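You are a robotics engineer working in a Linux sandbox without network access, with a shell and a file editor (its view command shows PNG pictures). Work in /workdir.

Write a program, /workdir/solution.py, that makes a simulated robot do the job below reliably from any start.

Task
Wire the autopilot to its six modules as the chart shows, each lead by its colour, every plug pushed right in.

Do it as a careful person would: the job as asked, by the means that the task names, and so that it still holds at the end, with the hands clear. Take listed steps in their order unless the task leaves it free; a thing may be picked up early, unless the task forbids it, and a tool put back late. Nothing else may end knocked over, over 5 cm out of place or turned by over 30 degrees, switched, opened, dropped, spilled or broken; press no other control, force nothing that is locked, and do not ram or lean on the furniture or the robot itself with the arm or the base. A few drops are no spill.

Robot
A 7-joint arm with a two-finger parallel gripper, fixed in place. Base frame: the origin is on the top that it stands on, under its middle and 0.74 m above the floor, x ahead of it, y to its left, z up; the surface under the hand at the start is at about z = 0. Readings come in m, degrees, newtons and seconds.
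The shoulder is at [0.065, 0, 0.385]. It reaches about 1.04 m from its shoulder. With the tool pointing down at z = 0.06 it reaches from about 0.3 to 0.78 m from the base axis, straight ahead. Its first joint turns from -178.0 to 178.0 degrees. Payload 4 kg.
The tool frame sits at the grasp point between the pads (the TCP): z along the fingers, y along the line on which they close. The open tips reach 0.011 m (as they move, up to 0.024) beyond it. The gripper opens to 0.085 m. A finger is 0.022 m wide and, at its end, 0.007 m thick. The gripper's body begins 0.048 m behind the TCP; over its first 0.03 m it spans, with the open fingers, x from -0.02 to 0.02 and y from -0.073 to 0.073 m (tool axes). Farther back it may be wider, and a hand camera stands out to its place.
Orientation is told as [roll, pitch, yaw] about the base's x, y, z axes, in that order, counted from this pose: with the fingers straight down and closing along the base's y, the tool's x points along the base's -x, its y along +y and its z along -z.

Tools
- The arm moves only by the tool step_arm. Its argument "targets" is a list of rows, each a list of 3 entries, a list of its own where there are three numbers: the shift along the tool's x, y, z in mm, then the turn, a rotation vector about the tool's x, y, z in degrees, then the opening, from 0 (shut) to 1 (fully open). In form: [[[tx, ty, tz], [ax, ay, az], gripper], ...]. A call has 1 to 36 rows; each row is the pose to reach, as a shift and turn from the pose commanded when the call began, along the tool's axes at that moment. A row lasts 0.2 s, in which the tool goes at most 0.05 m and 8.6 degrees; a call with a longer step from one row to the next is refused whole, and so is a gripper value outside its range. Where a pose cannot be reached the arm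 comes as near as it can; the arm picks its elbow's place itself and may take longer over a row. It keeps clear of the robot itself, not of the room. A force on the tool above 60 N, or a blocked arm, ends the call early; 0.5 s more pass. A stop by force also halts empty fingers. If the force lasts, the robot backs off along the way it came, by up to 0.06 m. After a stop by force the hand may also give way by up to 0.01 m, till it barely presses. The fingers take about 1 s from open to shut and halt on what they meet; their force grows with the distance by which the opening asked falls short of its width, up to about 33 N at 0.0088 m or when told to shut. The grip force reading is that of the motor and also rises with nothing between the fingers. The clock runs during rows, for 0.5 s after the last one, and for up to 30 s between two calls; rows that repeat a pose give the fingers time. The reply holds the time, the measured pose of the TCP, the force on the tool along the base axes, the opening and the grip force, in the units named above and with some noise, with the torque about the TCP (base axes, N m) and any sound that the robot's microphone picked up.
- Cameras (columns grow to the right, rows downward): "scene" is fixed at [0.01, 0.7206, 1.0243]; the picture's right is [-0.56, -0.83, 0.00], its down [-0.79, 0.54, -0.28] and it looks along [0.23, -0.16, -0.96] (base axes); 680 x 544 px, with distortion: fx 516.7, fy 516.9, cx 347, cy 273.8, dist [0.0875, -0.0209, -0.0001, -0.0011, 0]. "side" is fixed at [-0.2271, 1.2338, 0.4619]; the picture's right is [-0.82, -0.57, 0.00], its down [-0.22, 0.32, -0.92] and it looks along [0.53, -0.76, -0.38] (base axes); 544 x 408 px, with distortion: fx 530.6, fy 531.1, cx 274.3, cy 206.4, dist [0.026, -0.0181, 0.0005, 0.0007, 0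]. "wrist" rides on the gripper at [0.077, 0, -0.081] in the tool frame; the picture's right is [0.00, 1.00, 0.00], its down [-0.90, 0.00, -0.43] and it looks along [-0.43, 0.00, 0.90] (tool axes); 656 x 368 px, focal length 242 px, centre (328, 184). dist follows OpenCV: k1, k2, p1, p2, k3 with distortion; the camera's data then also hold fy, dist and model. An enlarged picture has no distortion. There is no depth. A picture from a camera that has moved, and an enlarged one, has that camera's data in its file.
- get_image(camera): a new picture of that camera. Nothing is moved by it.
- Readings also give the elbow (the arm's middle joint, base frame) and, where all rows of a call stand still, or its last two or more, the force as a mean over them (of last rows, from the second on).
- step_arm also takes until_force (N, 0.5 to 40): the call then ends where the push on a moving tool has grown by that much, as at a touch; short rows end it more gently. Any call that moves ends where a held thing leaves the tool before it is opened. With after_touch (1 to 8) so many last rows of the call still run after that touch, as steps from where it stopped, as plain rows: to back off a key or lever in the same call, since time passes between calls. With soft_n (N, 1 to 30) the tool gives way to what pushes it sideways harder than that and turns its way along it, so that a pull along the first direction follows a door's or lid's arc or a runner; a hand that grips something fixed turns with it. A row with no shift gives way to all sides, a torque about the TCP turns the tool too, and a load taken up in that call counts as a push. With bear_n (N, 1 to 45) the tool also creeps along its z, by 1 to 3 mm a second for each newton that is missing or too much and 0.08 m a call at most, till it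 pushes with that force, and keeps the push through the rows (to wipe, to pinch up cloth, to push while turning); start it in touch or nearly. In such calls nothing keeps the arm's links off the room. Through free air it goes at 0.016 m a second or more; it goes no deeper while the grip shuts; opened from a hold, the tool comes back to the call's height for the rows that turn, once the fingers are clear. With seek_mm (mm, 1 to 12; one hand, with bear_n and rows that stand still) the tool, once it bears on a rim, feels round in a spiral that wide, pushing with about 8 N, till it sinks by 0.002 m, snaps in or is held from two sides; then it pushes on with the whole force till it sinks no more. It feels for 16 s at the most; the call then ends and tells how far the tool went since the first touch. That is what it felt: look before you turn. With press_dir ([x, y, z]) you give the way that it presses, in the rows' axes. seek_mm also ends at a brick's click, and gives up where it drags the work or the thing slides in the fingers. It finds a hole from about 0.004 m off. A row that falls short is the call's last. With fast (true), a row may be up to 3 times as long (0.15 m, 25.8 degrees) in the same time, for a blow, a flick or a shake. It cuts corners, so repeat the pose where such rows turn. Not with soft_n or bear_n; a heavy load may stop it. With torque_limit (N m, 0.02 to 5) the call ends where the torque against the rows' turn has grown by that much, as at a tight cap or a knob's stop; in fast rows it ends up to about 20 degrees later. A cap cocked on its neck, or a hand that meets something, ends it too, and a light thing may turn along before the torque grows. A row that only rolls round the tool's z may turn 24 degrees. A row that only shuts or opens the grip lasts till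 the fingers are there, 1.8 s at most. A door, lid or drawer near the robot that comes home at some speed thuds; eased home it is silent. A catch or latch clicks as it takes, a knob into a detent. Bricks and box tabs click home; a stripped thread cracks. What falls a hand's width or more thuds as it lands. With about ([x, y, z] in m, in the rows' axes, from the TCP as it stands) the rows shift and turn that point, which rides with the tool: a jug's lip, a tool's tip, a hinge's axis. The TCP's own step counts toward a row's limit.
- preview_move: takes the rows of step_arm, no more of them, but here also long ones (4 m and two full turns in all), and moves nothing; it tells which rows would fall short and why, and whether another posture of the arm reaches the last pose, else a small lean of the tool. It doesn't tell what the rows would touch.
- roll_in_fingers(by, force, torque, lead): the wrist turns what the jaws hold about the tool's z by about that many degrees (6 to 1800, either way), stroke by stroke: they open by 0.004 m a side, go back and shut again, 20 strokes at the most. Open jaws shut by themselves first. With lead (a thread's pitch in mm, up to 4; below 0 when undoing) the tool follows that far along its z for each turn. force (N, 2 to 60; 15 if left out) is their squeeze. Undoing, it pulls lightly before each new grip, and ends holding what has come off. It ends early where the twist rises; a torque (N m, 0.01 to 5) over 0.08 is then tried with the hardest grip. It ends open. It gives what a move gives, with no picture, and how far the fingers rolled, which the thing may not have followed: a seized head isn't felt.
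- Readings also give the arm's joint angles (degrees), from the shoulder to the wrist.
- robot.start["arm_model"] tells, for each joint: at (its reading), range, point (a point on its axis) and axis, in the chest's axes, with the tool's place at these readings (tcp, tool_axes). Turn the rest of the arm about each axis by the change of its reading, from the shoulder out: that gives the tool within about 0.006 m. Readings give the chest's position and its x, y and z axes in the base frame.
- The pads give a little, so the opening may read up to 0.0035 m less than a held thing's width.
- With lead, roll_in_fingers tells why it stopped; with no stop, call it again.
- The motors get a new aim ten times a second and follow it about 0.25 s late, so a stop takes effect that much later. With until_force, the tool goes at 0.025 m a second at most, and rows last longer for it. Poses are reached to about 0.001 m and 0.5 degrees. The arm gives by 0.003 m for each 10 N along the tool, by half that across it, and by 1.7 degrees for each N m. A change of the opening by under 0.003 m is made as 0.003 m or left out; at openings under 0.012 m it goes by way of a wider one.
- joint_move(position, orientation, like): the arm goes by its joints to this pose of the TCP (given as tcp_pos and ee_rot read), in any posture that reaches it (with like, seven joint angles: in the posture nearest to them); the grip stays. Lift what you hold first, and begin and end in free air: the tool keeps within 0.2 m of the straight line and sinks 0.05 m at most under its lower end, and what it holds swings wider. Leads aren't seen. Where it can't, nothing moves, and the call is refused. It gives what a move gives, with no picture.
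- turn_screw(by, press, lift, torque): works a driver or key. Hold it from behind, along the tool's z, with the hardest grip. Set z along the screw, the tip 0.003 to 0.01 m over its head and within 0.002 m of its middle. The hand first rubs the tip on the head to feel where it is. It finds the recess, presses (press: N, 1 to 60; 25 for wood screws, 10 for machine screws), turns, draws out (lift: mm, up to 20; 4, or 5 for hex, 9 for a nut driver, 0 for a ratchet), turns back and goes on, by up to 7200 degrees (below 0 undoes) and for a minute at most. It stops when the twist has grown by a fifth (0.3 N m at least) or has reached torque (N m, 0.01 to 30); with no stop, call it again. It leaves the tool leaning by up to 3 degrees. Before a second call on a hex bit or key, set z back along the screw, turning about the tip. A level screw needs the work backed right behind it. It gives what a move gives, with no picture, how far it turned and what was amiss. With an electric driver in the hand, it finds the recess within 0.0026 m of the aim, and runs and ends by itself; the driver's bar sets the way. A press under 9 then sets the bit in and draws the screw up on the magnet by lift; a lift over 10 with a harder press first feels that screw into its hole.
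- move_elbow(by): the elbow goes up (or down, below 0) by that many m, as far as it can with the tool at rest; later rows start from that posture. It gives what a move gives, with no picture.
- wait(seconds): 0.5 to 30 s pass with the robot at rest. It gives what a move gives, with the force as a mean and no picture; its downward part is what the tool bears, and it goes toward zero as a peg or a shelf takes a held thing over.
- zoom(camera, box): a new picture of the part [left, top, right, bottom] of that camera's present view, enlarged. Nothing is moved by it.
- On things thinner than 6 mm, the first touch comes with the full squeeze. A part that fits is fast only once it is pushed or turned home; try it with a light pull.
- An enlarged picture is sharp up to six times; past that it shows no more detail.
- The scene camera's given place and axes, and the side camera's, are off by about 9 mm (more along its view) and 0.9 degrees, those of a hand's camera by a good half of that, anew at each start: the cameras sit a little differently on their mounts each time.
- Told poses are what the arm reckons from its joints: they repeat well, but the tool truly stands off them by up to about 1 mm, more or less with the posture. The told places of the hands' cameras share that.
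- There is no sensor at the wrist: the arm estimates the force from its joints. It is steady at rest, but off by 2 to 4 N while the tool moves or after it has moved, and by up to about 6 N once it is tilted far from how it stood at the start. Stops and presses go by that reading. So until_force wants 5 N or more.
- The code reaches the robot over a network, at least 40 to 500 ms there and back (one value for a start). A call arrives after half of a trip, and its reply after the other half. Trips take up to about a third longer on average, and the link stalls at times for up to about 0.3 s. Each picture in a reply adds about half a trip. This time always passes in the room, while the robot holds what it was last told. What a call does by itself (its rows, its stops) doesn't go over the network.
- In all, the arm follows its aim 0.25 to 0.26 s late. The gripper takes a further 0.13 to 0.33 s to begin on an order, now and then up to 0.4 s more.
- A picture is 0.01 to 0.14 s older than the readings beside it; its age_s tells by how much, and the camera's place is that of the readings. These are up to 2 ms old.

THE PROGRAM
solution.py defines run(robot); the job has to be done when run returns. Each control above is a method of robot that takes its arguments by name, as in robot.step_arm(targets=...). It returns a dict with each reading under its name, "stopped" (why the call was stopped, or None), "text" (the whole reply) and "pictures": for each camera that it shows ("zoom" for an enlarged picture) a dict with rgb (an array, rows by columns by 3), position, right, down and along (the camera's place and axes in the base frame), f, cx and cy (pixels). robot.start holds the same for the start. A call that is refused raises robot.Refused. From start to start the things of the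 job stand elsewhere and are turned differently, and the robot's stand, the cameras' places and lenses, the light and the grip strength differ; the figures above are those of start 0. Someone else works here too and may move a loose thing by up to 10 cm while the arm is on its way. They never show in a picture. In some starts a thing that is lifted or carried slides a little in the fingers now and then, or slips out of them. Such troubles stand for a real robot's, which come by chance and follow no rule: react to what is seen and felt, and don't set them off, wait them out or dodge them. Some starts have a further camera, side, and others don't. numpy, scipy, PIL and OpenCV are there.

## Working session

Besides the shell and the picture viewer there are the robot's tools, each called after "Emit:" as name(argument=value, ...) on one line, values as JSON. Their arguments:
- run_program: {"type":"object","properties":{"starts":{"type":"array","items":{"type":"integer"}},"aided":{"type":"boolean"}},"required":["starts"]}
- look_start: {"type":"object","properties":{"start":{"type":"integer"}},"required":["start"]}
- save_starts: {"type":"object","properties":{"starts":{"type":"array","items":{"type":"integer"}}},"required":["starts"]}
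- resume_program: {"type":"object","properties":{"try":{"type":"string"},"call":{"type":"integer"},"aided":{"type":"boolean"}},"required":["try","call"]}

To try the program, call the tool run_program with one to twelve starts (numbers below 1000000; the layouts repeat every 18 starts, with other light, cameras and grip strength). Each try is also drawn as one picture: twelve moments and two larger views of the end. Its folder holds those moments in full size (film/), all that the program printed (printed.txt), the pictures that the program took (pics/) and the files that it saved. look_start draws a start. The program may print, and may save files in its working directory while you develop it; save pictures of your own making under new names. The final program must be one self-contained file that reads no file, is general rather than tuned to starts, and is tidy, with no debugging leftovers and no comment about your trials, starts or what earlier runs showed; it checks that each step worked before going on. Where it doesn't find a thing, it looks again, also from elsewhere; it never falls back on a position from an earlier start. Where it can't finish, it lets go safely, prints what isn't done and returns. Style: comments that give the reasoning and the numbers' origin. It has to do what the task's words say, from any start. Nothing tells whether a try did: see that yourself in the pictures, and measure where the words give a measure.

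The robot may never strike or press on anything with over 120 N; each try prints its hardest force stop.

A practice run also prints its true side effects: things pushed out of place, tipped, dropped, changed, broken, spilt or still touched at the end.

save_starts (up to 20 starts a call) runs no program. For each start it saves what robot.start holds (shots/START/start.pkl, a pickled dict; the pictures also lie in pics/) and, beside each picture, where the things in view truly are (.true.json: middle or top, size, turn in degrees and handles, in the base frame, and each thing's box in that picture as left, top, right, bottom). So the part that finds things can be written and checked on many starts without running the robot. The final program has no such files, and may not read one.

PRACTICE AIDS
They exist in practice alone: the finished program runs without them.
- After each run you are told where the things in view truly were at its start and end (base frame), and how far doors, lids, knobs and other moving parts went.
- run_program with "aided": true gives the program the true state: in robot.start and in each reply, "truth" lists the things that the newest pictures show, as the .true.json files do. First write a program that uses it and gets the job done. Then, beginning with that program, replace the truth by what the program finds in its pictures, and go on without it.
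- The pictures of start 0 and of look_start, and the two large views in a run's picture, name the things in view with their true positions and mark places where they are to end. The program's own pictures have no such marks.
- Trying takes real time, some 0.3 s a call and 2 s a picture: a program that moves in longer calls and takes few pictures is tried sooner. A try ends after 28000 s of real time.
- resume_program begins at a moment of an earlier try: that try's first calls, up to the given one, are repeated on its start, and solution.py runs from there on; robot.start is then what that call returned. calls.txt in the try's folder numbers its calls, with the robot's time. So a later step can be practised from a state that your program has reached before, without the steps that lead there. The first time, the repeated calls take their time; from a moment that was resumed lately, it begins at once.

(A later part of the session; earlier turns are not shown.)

View /workdir/tmp/m.png

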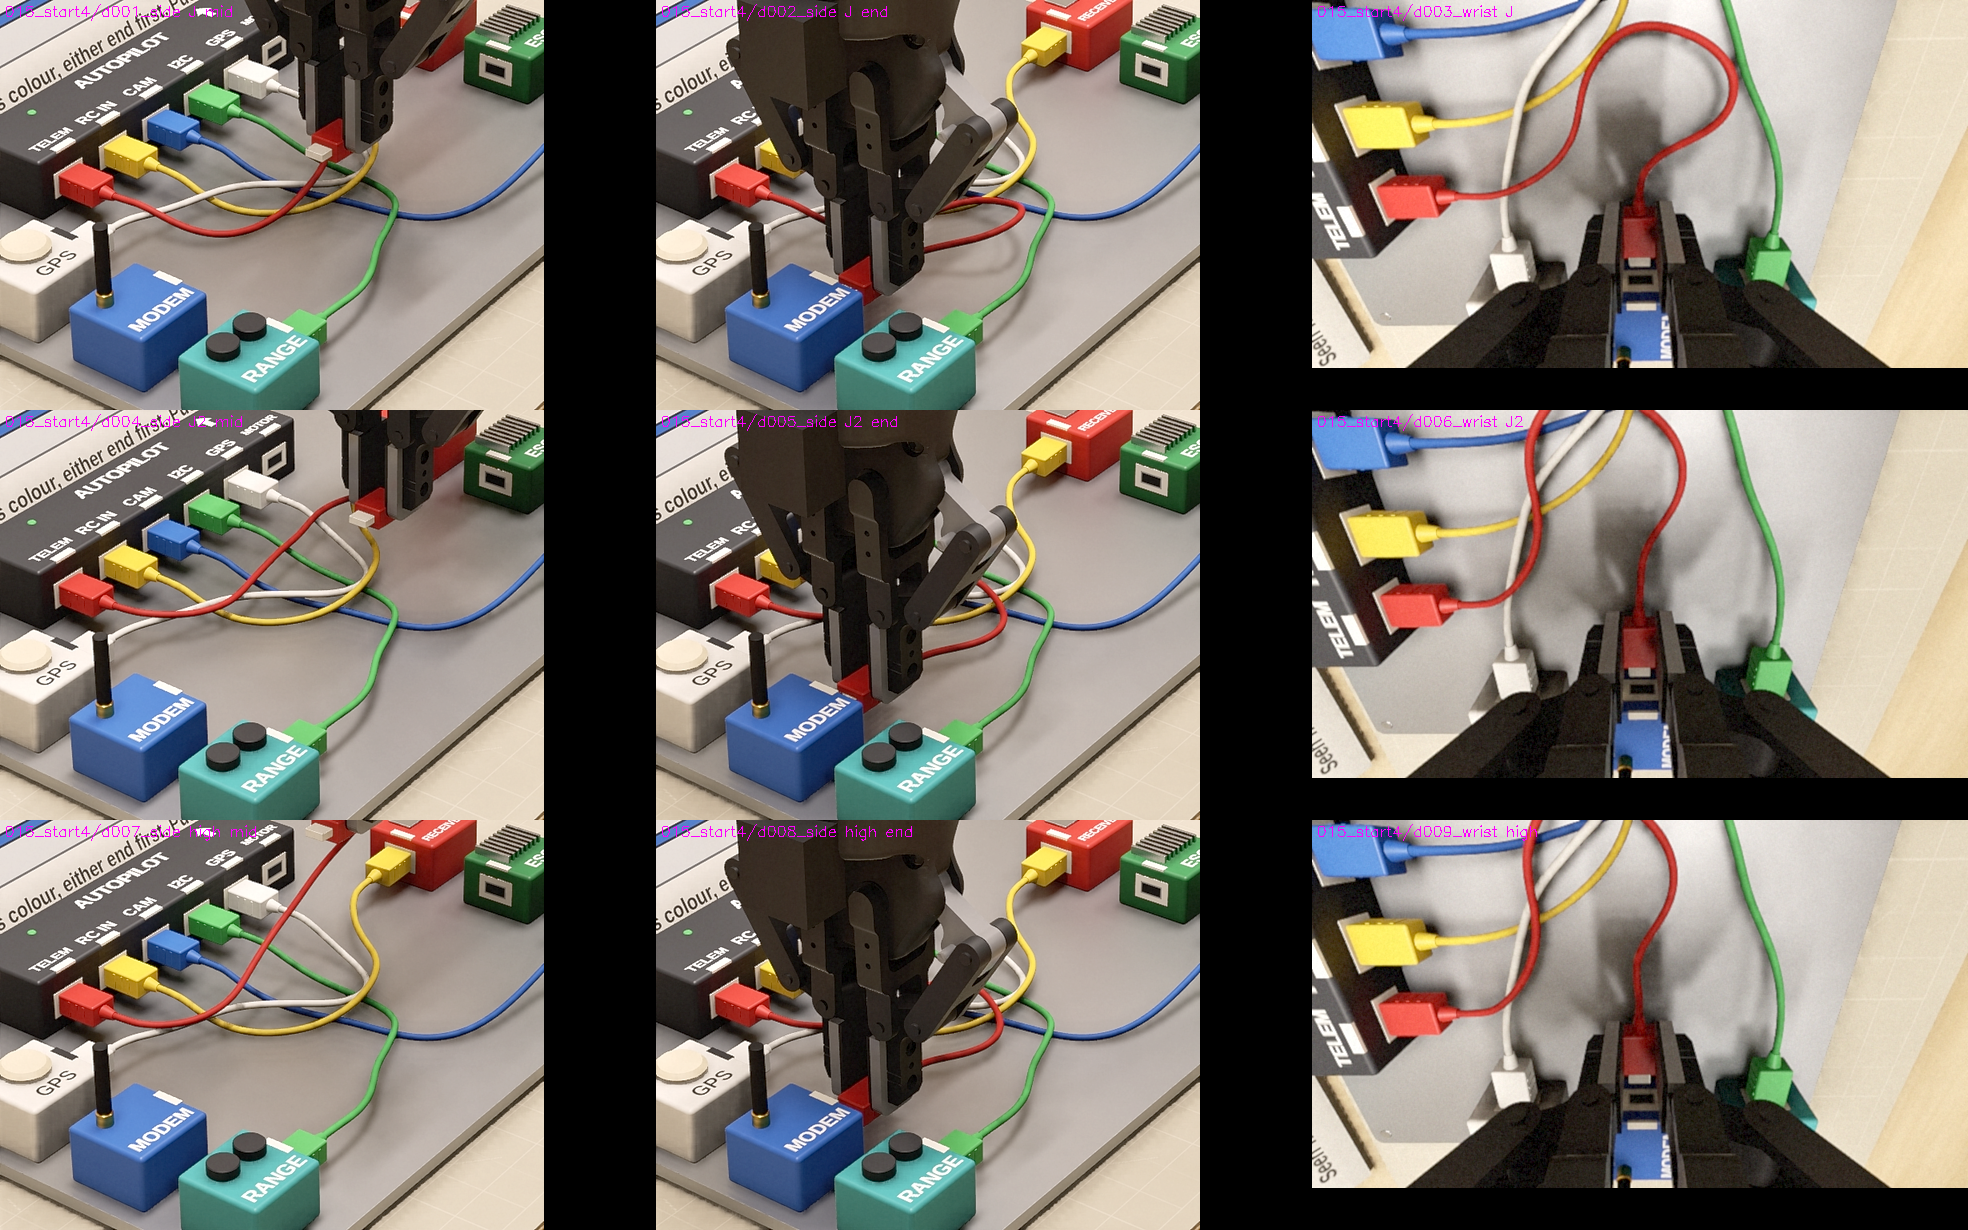

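```bash
cd /workdir; ls; ls src dev runs; cat build.sh; wc -l src/*.py dev/*.py; cat src/a_core.py
```

```text
__pycache__
build.sh
dev
pics
runs
shots
solution.py
src
start0
tmp
dev:
base.py
dbg.py
e1.py
e2.py
e3.py
e4.py
e5.py
e6.py
geo.py
model.py
mont.py
off.py
va.py

runs:
002_start4
003_start4
004_start4
005_start4
006_start0
006_start11
006_start6
006_start8
007_start0
007_start4
007_start6
007_start8
008_start4
009_start4
010_start4
011_start4
012_start0
012_start4
012_start8
013_start0
013_start4
013_start8
014_start4
015_start4

src:
a_core.py
b_rig.py
c_plug.py
e_job.py
#!/bin/bash
cd /workdir
if [ "$1" = final ]; then cat src/[a-z]_*.py | grep -v '# DBG$' > solution.py; else cat src/[a-z]_*.py dev/dbg.py "$@" > solution.py; fi
python3 -m py_compile solution.py && python3 -m pyflakes solution.py 2>/dev/null; wc -l solution.py
  295 src/a_core.py
  130 src/b_rig.py
  149 src/c_plug.py
  246 src/e_job.py
   28 dev/base.py
   30 dev/dbg.py
   31 dev/e1.py
   40 dev/e2.py
   42 dev/e3.py
   16 dev/e4.py
   47 dev/e5.py
   18 dev/e6.py
   13 dev/geo.py
    6 dev/model.py
   16 dev/mont.py
   12 dev/off.py
   12 dev/va.py
 1131 total
import copy
import itertools

import cv2
import numpy as np
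from scipy.optimize import least_squares
from scipy.spatial.transform import Rotation

UP = np.array([0.0, 0.0, 1.0])


class Trouble(Exception):
    """A step did not work; the caller looks again or gives up."""


def vec(*numbers):
    return np.array(numbers, float)


def turn(rotvec):
    return Rotation.from_rotvec(rotvec, degrees=True).as_matrix()


def attitude(heading, lean=(0.0, 0.0)):
    """Axes that point to a heading and are then tipped about a level axis."""
    return turn([lean[0], lean[1], 0.0]) @ turn([0.0, 0.0, heading])


def heading_and_lean(axes):
    hinge = np.cross(UP, axes[:, 2])
    sine = np.linalg.norm(hinge)
    lean = hinge / max(sine, 1e-9) * np.degrees(np.arctan2(sine, axes[2, 2]))
    return bearing((turn(-lean) @ axes)[:, 0]), lean[:2]


def bearing(v):
    return float(np.degrees(np.arctan2(v[1], v[0])))


def wrap(angle):
    return (angle + 180.0) % 360.0 - 180.0


def ramp(x, zero, one):
    return np.clip((x - zero) / (one - zero), 0.0, 1.0)


class Pose:
    """A place with three axes (the columns of `axes`)."""

    def __init__(self, place, axes):
        self.place, self.axes = np.array(place, float), np.array(axes, float)

    def at(self, points):
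        return np.asarray(points, float) @ self.axes.T + self.place

    def local(self, points):
        return (np.asarray(points, float) - self.place) @ self.axes

    def inverse(self):
        return Pose(-self.place @ self.axes, self.axes.T)

    def __mul__(self, other):
        return Pose(self.at(other.place), self.axes @ other.axes)

    def shifted(self, x=0.0, y=0.0, z=0.0):
        return Pose(self.at([x, y, z]), self.axes)

    def raised(self, by):
        return Pose(self.place + by * UP, self.axes)

    @property
    def rotvec(self):
        return Rotation.from_matrix(self.axes).as_rotvec(degrees=True)

    @property
    def heading(self):
        return heading_and_lean(self.axes)[0]

    @property
    def tilt(self):
        return float(np.degrees(np.arccos(np.clip(self.axes[2, 2], -1, 1))))


# ------------------------------------------------------------------ the arm

# The "hand" frame is the tool frame turned so that x points away from the wrist
# camera and z up along the fingers: with a plug in the grip, x is its nose.
TOOL_IN_HAND = np.diag([-1.0, 1.0, -1.0])
FULL_OPENING = 85.0
TIP = 24.0            # nearly shut finger tips reach this far past the TCP
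ROW_DEGREES = 8.0     # just under the 8.6 degrees that a row may turn
MAX_ROWS = 36


class Arm:
    def __init__(self, robot):
        self.robot = robot
        self.reading = robot.start
        self.opening = min(FULL_OPENING, self.width)
        self.commanded, self.arrivals, self.in_free_air = self.pose, 1, True
        model = robot.start["arm_model"]
        joints = 1000 * np.array(model["point"])
        self.shoulder = 1000 * np.array(robot.start["chest position"]) + joints[1]
        self.hand_length = np.linalg.norm(1000 * np.array(model["tcp"]) - joints[5])
        # 8 mm short of the stretched arm leaves the elbow bent by about 17 degrees.
        self.span = (np.linalg.norm(joints[3] - joints[1])
                     + np.linalg.norm(joints[5] - joints[3]) - 8.0)

    @property
    def pose(self):
        rpy = Rotation.from_euler("xyz", self.reading["ee_rot"], degrees=True)
        return Pose(1000 * np.array(self.reading["tcp_pos"]), rpy.as_matrix())

    @property
    def width(self):
        return 1000 * self.reading["grip_width"]

    @property
    def force(self):
        return np.array(self.reading.get("mean force", self.reading["contact_force"]))

    def step(self, rows, **options):
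        """One call through the hand poses `rows`. False if a force or a block ended it."""
        steps = [self.commanded.inverse() * row for row in rows]
        targets = [[(TOOL_IN_HAND @ step.place).tolist(), (TOOL_IN_HAND @ step.rotvec).tolist(),
                    self.opening / FULL_OPENING] for step in steps]
        self.reading = self.robot.step_arm(targets=targets, **options)
        self.commanded = rows[-1]
        miss = self.commanded.inverse() * self.pose
        pressing = np.linalg.norm(self.force) > 4.5
        if self.reading["stopped"] or (not pressing and np.linalg.norm(miss.place) > 8.0):
            self.commanded, self.arrivals = self.pose, 1
        elif not pressing and self.in_free_air:
            # Rows count from the commanded pose, which no reply tells. Arrivals scatter
            # about it by some 0.4 mm, so their running mean keeps the reckoning true.
            self.arrivals = min(self.arrivals + 1, 5)
            self.commanded = self.commanded * Pose(miss.place / self.arrivals,
                                                   turn(miss.rotvec / self.arrivals))
        return not self.reading["stopped"]

    def grip(self, opening):
        self.opening = opening
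        self.step([self.commanded])
        return self.width

    def reaches(self, pose):
        wrist = pose.at([0, 0, self.hand_length]) - self.shoulder
        return np.linalg.norm(wrist) <= self.span

    def within_reach(self, place, heading, ahead=(0.0, 0.0, 0.0)):
        """The most upright hand pose whose point `ahead` is at `place`."""
        out = place - self.shoulder
        hinge = vec(out[1], -out[0]) / np.hypot(out[0], out[1])
        for lean in np.arange(0.0, 50.0, 0.5):
            pose = Pose(place, attitude(heading, lean * hinge)).shifted(*-np.array(ahead))
            if self.reaches(pose):
                break
        return pose

    def _winding(self, place, heading, near):
        """The heading against the bearing from the shoulder, as the last joint feels it."""
        return near + wrap(heading - bearing(place - self.shoulder) - near)

    def _rows(self, goals, pace):
        start = self.commanded
        place, (heading, lean) = start.place, heading_and_lean(start.axes)
        # The last joint reads about 180 + winding, so windings from -360 to 0 are in
        # its range; the elbow's swing adds some 25 degrees at either end.
        winding = self._winding(place, heading, self.reading["joint angles"][6] - 180.0)
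        rows = []
        for goal in goals:
            to_heading, to_lean = heading_and_lean(goal.axes)
            to_winding = self._winding(goal.place, to_heading, winding)
            spare = 20.0 if abs(to_winding - winding) < 60.0 else 0.0
            if not -360.0 - spare < to_winding < spare:
                to_winding = self._winding(goal.place, to_heading, -180.0)
            swing = to_winding - winding + wrap(
                bearing(goal.place - self.shoulder) - bearing(place - self.shoulder))
            count = int(max(np.linalg.norm(goal.place - place) / pace,
                            np.hypot(swing, np.linalg.norm(to_lean - lean)) / ROW_DEGREES)) + 1
            for t in np.arange(1, count + 1) / count:
                rows.append(Pose(place + t * (goal.place - place),
                                 attitude(heading + t * swing, lean + t * (to_lean - lean))))
            place, heading, lean, winding = goal.place, to_heading, to_lean, to_winding
        return rows

    def move(self, *goals, pace=40.0, opening=None, **options):
        """Go through the poses, `pace` mm a row. False if a force or a block ended it."""
        if opening is not None:
            self.opening = opening
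        rows = self._rows(goals, pace)
        while rows:
            # A row's turn is a rotation vector, which is unambiguous below half a turn.
            count = np.cumprod([np.linalg.norm((self.commanded.inverse() * row).rotvec) < 170
                                for row in rows[:MAX_ROWS]]).sum()
            if not self.step(rows[:count], **options):
                return False
            rows = rows[count:]
        return True

    def go(self, *goals, **options):
        """A move through free air, which has to arrive."""
        if not self.move(*goals, **options):
            raise Trouble("the arm was stopped: %s" % self.reading["stopped"])
        if np.linalg.norm(self.pose.place - goals[-1].place) > 8.0:
            raise Trouble("the arm fell short of its goal")


# ------------------------------------------------------------------ pictures

CAMERA = vec(-77.0, 0.0, 81.0)   # the wrist camera in the hand frame


class View:
    """A picture with its camera; `mount` corrects the told place and axes."""

    def __init__(self, picture, mount=None):
        self.rgb = np.asarray(picture["rgb"], np.float32)
        self.told = Pose(1000 * np.array(picture["position"]),
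                         np.c_[picture["right"], picture["down"], picture["along"]])
        self.focal = vec(picture["f"], picture.get("fy", picture["f"]))
        self.centre = vec(picture["cx"], picture["cy"])
        self.dist = picture.get("dist")
        self.mount(np.zeros(6) if mount is None else mount)

    def mount(self, error):
        self.camera = self.told * Pose(error[:3], turn(error[3:]))
        return self

    def project(self, points):
        q = self.camera.local(points)
        xy = q[..., :2] / np.maximum(q[..., 2:], 1e-3)
        if self.dist is not None:
            # Only the radial terms matter here, and they only hold inside the picture.
            r2 = np.minimum((xy ** 2).sum(-1, keepdims=True), 1.5)
            xy = xy * (1 + self.dist[0] * r2 + self.dist[1] * r2 ** 2)
        return xy * self.focal + self.centre

    def shows(self, points, margin=0.0):
        uv, size = self.project(points), self.rgb.shape[1::-1]
        return ((uv >= margin) & (uv <= np.array(size) - 1 - margin)).all(-1)

    def sample(self, points, image=None):
        """The picture at a two-dimensional array of points in the room."""
        uv = np.clip(self.project(points), -1e4, 1e4).astype(np.float32)
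        return cv2.remap(self.rgb if image is None else image, uv, None, cv2.INTER_LINEAR)

    def on_level(self, pixel, z):
        """Where the ray of a pixel meets a level plane."""
        ray = self.camera.axes @ vec(*(pixel - self.centre) / self.focal, 1.0)
        return self.camera.place + ray * (z - self.camera.place[2]) / ray[2]

    def pixels_per_mm(self, point):
        return self.focal[0] / max(self.camera.local(point)[2], 50.0)

    def around(self, point, radius):
        """The part of the picture within some mm of a point; it is quicker to work on."""
        half = int(radius * self.pixels_per_mm(point)) + 8
        u, v = np.clip(self.project(point), 0, self.rgb.shape[1::-1]).astype(int)
        left, top = max(u - half, 0), max(v - half, 0)
        part = copy.copy(self)
        part.rgb, part.centre = self.rgb[top:v + half, left:u + half], self.centre - [left, top]
        return part


def grid(pose, xs, ys):
    """Points of a pose's x-y plane, with x along the columns and y along the rows."""
    x, y = np.meshgrid(xs, ys)
    return pose.at(np.dstack([x, y, np.zeros_like(x)]))


class Eye:
    """The wrist camera, with the error of its mount once that has been measured."""

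    def __init__(self, robot, arm):
        self.robot, self.arm = robot, arm
        self.error = np.zeros(6)
        first = View(robot.start["pictures"]["wrist"])
        self.whole = first
        self.in_hand = arm.pose.inverse() * first.told

    def look(self, camera="wrist"):
        picture = self.robot.get_image(camera=camera)["pictures"][camera]
        return View(picture, self.error if camera == "wrist" else None)

    def zoom(self, point, across):
        """An enlargement about a point, some `across` mm wide there."""
        self.whole.told = self.arm.pose * self.in_hand
        self.whole.mount(self.error)
        size = np.array(self.whole.rgb.shape[1::-1], float)
        share = np.clip(across * self.whole.pixels_per_mm(point) / size[0], 1 / 6, 1.0)
        corner = np.clip(self.whole.project(point) - share * size / 2, 0, size - share * size)
        box = [int(round(v)) for v in (*corner, *(corner + share * size))]
        return View(self.robot.zoom(camera="wrist", box=box)["pictures"]["zoom"], self.error)
```

```bash
cd /workdir; cat src/b_rig.py src/c_plug.py
```

```text
# ------------------------------------------------------------------ colours

# Hue (middle, half width) and the saturation from which a colour counts; the
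# wooden top has hue 38 and saturation 0.5, so yellow has to be stricter.
HUES = {"red": (0, 16, 0.45), "yellow": (50, 10, 0.6), "green": (125, 32, 0.3),
        "teal": (177, 18, 0.3), "blue": (220, 22, 0.4), "purple": (280, 26, 0.3)}


def hsv(rgb):
    return cv2.split(cv2.cvtColor(np.ascontiguousarray(rgb / 255, np.float32), cv2.COLOR_RGB2HSV))


def colour_map(rgb, name):
    """How much each pixel looks like a named colour, from 0 to 1."""
    hue, saturation, value = hsv(rgb)
    if name == "dark":
        return ramp(value, 0.42, 0.28) * ramp(value, 0.0, 0.02)
    if name == "white":
        return ramp(saturation, 0.36, 0.26) * ramp(value, 0.15, 0.3)
    if name == "grey":
        return ramp(saturation, 0.2, 0.1) * ramp(value, 0.3, 0.45)
    middle, half, least = HUES[name]
    return (ramp(np.abs(wrap(hue - middle)), half + 5, half - 3)
            * ramp(saturation, least - 0.08, least + 0.08) * ramp(value, 0.04, 0.1))


# ------------------------------------------------------------------ the rig

# The rig's own dimensions, triangulated from wrist pictures. Its frame: x towards
# the autopilot, y to the left, z = 0 at the height of the sockets.
PLATE_Z, MAT_Z, TABLE_Z = -13.5, -21.8, -27.8
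PORTS = ["TELEM", "RC IN", "CAM", "I2C", "GPS port", "MOTOR"]
MODULES = {"GPS": (45, 1), "MODEM": (-10, 1), "RANGE": (-65, 1),
           "RECEIVER": (45, -1), "ESC": (-10, -1), "CAMERA": (-65, -1)}
# A socket's pose: the middle of its mouth, x pointing in.
SOCKETS = {name: Pose([86.8, 72.6 - 29.04 * k, 0], attitude(0)) for k, name in enumerate(PORTS)}
SOCKETS.update({name: Pose([x, 117.6 * side, 0], attitude(90 * side))
                for name, (x, side) in MODULES.items()})
# What the rig looks like from above: colour, x, y, weight.
RIG_LOOKS = ([("red", 45, -139, 3), ("green", -10, -139, 3), ("dark", -65, -139, 1),
              ("blue", -10, 139, 3), ("teal", -65, 139, 3)]
             + [("dark", 110, y, 0.6) for y in (-75, -38, 0, 38, 75)]
             + [("grey", x, y, 0.3) for x in (-70, -10, 55) for y in (-80, 0, 80)]
             + [("grey", 105, y, 0.5) for y in (-130, 130)])
SOCKET_HEIGHT = 30.0   # over the robot's top; only a first guess, it is measured later


def search_rig(view, middle, half, headings, cell):
    """The best match of the rig's looks in a picture: its pose and a score up to 1."""
    steps = np.arange(-half - 200, half + 200, cell)
    top = view.sample(grid(Pose([*middle[:2], SOCKET_HEIGHT + 12], np.eye(3)), steps, steps))
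    box = int(30 / cell) | 1
    maps = {name: cv2.blur(colour_map(top, name), (box, box)) for name, *_ in RIG_LOOKS}
    rim, best = int(200 / cell), (0.0, None)
    inner = len(steps) - 2 * rim
    for heading in headings:
        axes = attitude(heading)
        score = np.zeros((inner, inner), np.float32)
        for name, x, y, weight in RIG_LOOKS:
            i, j = np.rint((axes @ vec(x, y, 0))[:2] / cell).astype(int) + rim
            score += weight * maps[name][j:j + inner, i:i + inner]
        j, i = np.unravel_index(score.argmax(), score.shape)
        if score[j, i] > best[0]:
            place = [middle[0] + steps[i + rim], middle[1] + steps[j + rim], SOCKET_HEIGHT]
            best = (score[j, i], Pose(place, axes))
    return best[1], best[0] / sum(look[3] for look in RIG_LOOKS)


def find_socket(view, socket, radius):
    """The pixel of a socket's middle, by matching its face seen square on, or None."""
    sight = socket.local(view.camera.place)
    if -sight[0] < 0.25 * np.linalg.norm(sight) or not view.shows(socket.place):
        return None
    cell = 0.2
    # A pale bezel round a grey chamfer of 11.7 x 6.2 mm and a black hole of 10.3 x 4.8 mm.
    xs, ys = np.arange(-42, 43) * cell, np.arange(-27, 28) * cell

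    def box(width, height):
        return np.outer(ramp(height / 2 - np.abs(ys), -cell / 2, cell / 2),
                        ramp(width / 2 - np.abs(xs), -cell / 2, cell / 2))

    pattern = (1 - 0.45 * box(11.7, 6.2) - 0.55 * box(10.3, 4.8)).astype(np.float32)
    face = Pose(socket.place, socket.axes[:, [1, 2, 0]])
    n = int(radius / cell)
    seen = view.sample(grid(face, np.arange(-42 - n, 43 + n) * cell,
                            np.arange(-27 - n, 28 + n) * cell)).mean(2)
    match = cv2.matchTemplate(seen, cv2.GaussianBlur(pattern, (0, 0), 1.0), cv2.TM_CCOEFF_NORMED)
    j, i = np.unravel_index(match.argmax(), match.shape)
    if match[j, i] < 0.92 or not (0 < i < 2 * n and 0 < j < 2 * n):
        return None

    def summit(a, b, c):
        return 0.5 * (a - c) / min(a - 2 * b + c, -1e-9)

    found = face.at([(i - n + summit(*match[j, i - 1:i + 2])) * cell,
                     (j - n + summit(*match[j - 1:j + 2, i])) * cell, 0])
    return view.project(found) if view.shows(found, 8) else None


def sightings(view, rig, radius):
    found = {name: find_socket(view, rig * socket, radius) for name, socket in SOCKETS.items()}
    return {name: pixel for name, pixel in found.items() if pixel is not None}


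def misfit(view, points, pixels):
    """How far, in mm, points lie off the rays of their pixels."""
    return ((view.project(points) - pixels) / view.focal * view.camera.local(points)[:, 2:]).ravel()


def adjust(shots, rig, error, height=None):
    """Fit the rig's pose and the camera's mount to sockets seen from several poses.

    Each picture may be shifted a little, as the arm truly stands off its told pose.
    """
    def residuals(x):
        pose = Pose(x[6:9], attitude(x[9]))
        out = [x[:3] / 5.0, x[3:6] / 0.6, (x[6:10] - guess) / [30, 30, 10, 5], x[10:] / 0.25]
        if height is not None:
            out.append([(x[8] - height) / 0.2])
        for k, (view, seen) in enumerate(shots):
            points = pose.at([SOCKETS[name].place for name in seen]) + x[10 + 3 * k:13 + 3 * k]
            out.append(misfit(view.mount(x[:6]), points, np.array(list(seen.values()))) / 0.15)
        return np.concatenate(out)

    guess = vec(*rig.place, rig.heading)
    fit = least_squares(residuals, np.r_[error, guess, np.zeros(3 * len(shots))], loss="soft_l1")
    residuals(fit.x)
    return Pose(fit.x[6:9], attitude(fit.x[9])), fit.x[:6]


# ------------------------------------------------------------------ plugs

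# A plug's frame: the middle of its body, x out of the nose, z through the flat side.
# Its sizes are triangulated from wrist pictures.
BODY = vec(10.0, 7.0, 5.0)      # half sizes; the edges are rounded by 0.8 mm
NOSE = vec(3.5, 4.5, 2.0)
NOSE_TIP = BODY[0] + 2 * NOSE[0]
BOOT = ((-10.0, 3.2), (-16.0, 2.0))   # x and radius at both ends of the cable's cone
LEFT, RIGHT, ENDS, METAL, CONE = range(5)


def plug_edges():
    """Points on a plug's edges: place, direction, the two faces there, rounding, part."""
    rows, unit = [], np.eye(3)
    for middle, half, rounding in ((0.0, BODY, 0.8), (BODY[0] + NOSE[0], NOSE, 0.2)):
        for along, (i, j) in enumerate(((1, 2), (0, 2), (0, 1))):
            for a, b in itertools.product((unit[i], -unit[i]), (unit[j], -unit[j])):
                if middle and a[0] < 0:
                    continue
                part = METAL if middle else ENDS if along else LEFT if a[1] > 0 else RIGHT
                for s in np.linspace(-1, 1, max(2, int(half[along] * 0.8))) * (half[along] - 1.2):
                    place = middle * unit[0] + (a + b) * (half - rounding) + s * unit[along]
                    rows.append([*place, *unit[along], *a, *b, rounding, part])
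    for x, radius in np.linspace(*BOOT, 9)[1::2]:
        rows += [[x, 0, 0, side, 0, 0, 0, 0, 0, 0, 0, 0, radius, CONE] for side in (1, -1)]
    rows = np.array(rows)
    return rows[:, 0:3], rows[:, 3:6], rows[:, 6:9], rows[:, 9:12], rows[:, 12], rows[:, 13]


PLUG_EDGES = plug_edges()


def silhouette(eye_point):
    """The plug's outline as seen from a point of its frame: places, directions, parts."""
    place, along, face_a, face_b, rounding, part = PLUG_EDGES
    sight = eye_point - place
    normal = np.cross(along, sight)
    normal /= np.linalg.norm(normal, axis=1, keepdims=True)
    normal[(normal * (face_a + face_b)).sum(1) < 0] *= -1
    rim = ((normal * face_a).sum(1) > -0.02) & ((normal * face_b).sum(1) > -0.02)
    place = place + rounding[:, None] * normal
    # The body hides what lies behind it, and gives no contrast to the cone before it.
    ends = (np.array([-BODY, BODY])[:, None] - place) / (sight + 1e-9)
    enter, leave = ends.min(0).max(1), ends.max(0).min(1)
    covered = (enter < leave) & np.where(part == METAL, leave > 0, part == CONE)
    keep = rim & ~covered
    return place[keep], along[keep], part[keep]


def edge_field(rgb, blur, pixels_per_mm):
    """Edges as vectors of doubled angle, of length near 1 however strong the edge is.

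    Logarithms make an edge in the hand's shadow count like one in the light.
    """
    sigma = max(0.7, blur * pixels_per_mm)
    image = cv2.GaussianBlur(np.log(rgb + 15), (0, 0), sigma)
    gx, gy = (cv2.Sobel(image, cv2.CV_32F, *order, ksize=1) * sigma for order in ((1, 0), (0, 1)))
    xx, yy, xy = (gx * gx).sum(2), (gy * gy).sum(2), (gx * gy).sum(2)
    nearby = cv2.dilate(xx + yy, np.ones((int(4 * sigma) | 1,) * 2))
    # The 0.1 is about a step of 7 % in brightness: fainter edges count for less.
    return np.dstack([xx - yy, 2 * xy]) / (nearby + 0.1 ** 2)[..., None]


def edge_support(view, field, places, axes, outline):
    """For many poses at once, the edge strength at each point of the plug's outline."""
    points = places[:, None] + outline[0] @ axes.transpose(0, 2, 1)
    uv = view.project(points)
    d = view.project(points + outline[1] @ axes.transpose(0, 2, 1)) - uv
    edges = cv2.remap(field, np.clip(uv, -1e4, 1e4).astype(np.float32), None, cv2.INTER_LINEAR)
    dx, dy = d[..., 0], d[..., 1]
    across = edges[..., 0] * (dy * dy - dx * dx) - edges[..., 1] * 2 * dx * dy
    return across / (dx * dx + dy * dy + 1e-9)


def fit_plug(views, guess, spread, blurs):
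    """The plug pose near a guess whose outline lies best on the pictures' edges.

    `spread` tells how far off the guess may be, in mm along and degrees about its own
    axes. Random poses are drawn and narrowed round the best, on ever sharper edges.
    """
    random = np.random.default_rng(0)
    spread = np.array(spread, float)
    views = [view.around(guess.place, 40.0) for view in views]
    mean, cover, pose = np.zeros(6), np.eye(6), guess
    for blur in blurs:
        fields = [edge_field(view.rgb, blur, view.pixels_per_mm(guess.place)) for view in views]
        cover = cover + np.diag(np.minimum(vec(1, 1, 1, 4, 4, 4) * blur / spread, 1) ** 2) / 4
        for _ in range(6):
            draws = random.multivariate_normal(mean, cover, 500)
            places = guess.at(draws[:, :3] * spread[:3])
            axes = guess.axes @ turn(draws[:, 3:] * spread[3:])
            support = np.mean([edge_support(view, field, places, axes,
                                            silhouette(pose.local(view.camera.place))).mean(1)
                               for view, field in zip(views, fields)], 0)
            # A slight pull to the guess decides whatever the pictures leave open.
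            best = draws[np.argsort(0.01 * (draws ** 2).sum(1) - support)[:50]]
            mean, cover = best.mean(0), 0.8 * np.cov(best.T) + 0.2 * cover
            pose = guess * Pose(mean[:3] * spread[:3], turn(mean[3:] * spread[3:]))
    return pose


def likeness(view, plug, colour, blur, parts=range(5)):
    """From 0 to 1, how surely the picture shows a plug of that colour in that pose.

    Its top has to have the colour, and every part of its outline has to lie on an edge.
    """
    view = view.around(plug.place, 40.0)
    field = edge_field(view.rgb, blur, view.pixels_per_mm(plug.place))
    outline = silhouette(plug.local(view.camera.place))
    support = edge_support(view, field, plug.place[None], plug.axes[None], outline)[0]
    means = [support[outline[2] == part].mean() for part in parts if part in outline[2]]
    top = view.sample(grid(plug.shifted(z=BODY[2]), np.arange(-7, 8), np.arange(-4, 5)))
    return float(colour_map(top, colour).mean() * np.exp(np.log(np.clip(means, 0.02, 1)).mean()))


def spot_plugs(view, colour, middle, half, free):
    """Plugs of a colour that lie within `half` mm of a point: (likeness, pose), best first.

    `free` tells for points of the room whether a loose plug can be there.
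    """
    cell = 1.25
    steps = np.arange(-half, half, cell)
    points = grid(Pose(middle + BODY[2] * UP, np.eye(3)), steps, steps)
    top = view.sample(points)
    field = edge_field(top, 1.3, 1 / cell)
    # Seen from above, a body is a rectangle of edges round a patch of its colour.
    places, directions, parts = silhouette(vec(0, 0, 1e4))
    headings, shapes = np.arange(0, 180, 12), []
    for heading in headings:
        pattern, axes = np.zeros((2, 25, 25), np.float32), attitude(heading)
        for place, (dx, dy, _) in zip(places[parts <= ENDS] @ axes.T, directions[parts <= ENDS] @ axes.T):
            i, j = np.rint(place[:2] / cell).astype(int) + 12
            pattern[:, j, i] += vec(dy * dy - dx * dx, -2 * dx * dy) / np.sum(parts <= ENDS)
        shapes.append(sum(cv2.filter2D(field[..., k], -1, pattern[k]) for k in (0, 1)))
    patch = cv2.erode(cv2.blur(colour_map(top, colour), (3, 3)), np.ones((5, 5)))
    score = np.max(shapes, 0) * patch * view.shows(points, 10) * free(points)
    found = []
    for _ in range(8):
        j, i = np.unravel_index(score.argmax(), score.shape)
        if score[j, i] < 0.15:
            break
        heading = headings[np.argmax([shape[j, i] for shape in shapes])]
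        fits = [fit_plug([view], Pose(points[j, i] - BODY[2] * UP, attitude(heading + about)),
                         [2, 2, 1, 4, 4, 8], (1.0, 0.5)) for about in (0, 180)]
        found.append(max(((likeness(view, fit, colour, 0.5), fit) for fit in fits), key=lambda f: f[0]))
        cv2.circle(score, (int(i), int(j)), int(14 / cell), 0.0, -1)
    return sorted(found, key=lambda f: -f[0])
```

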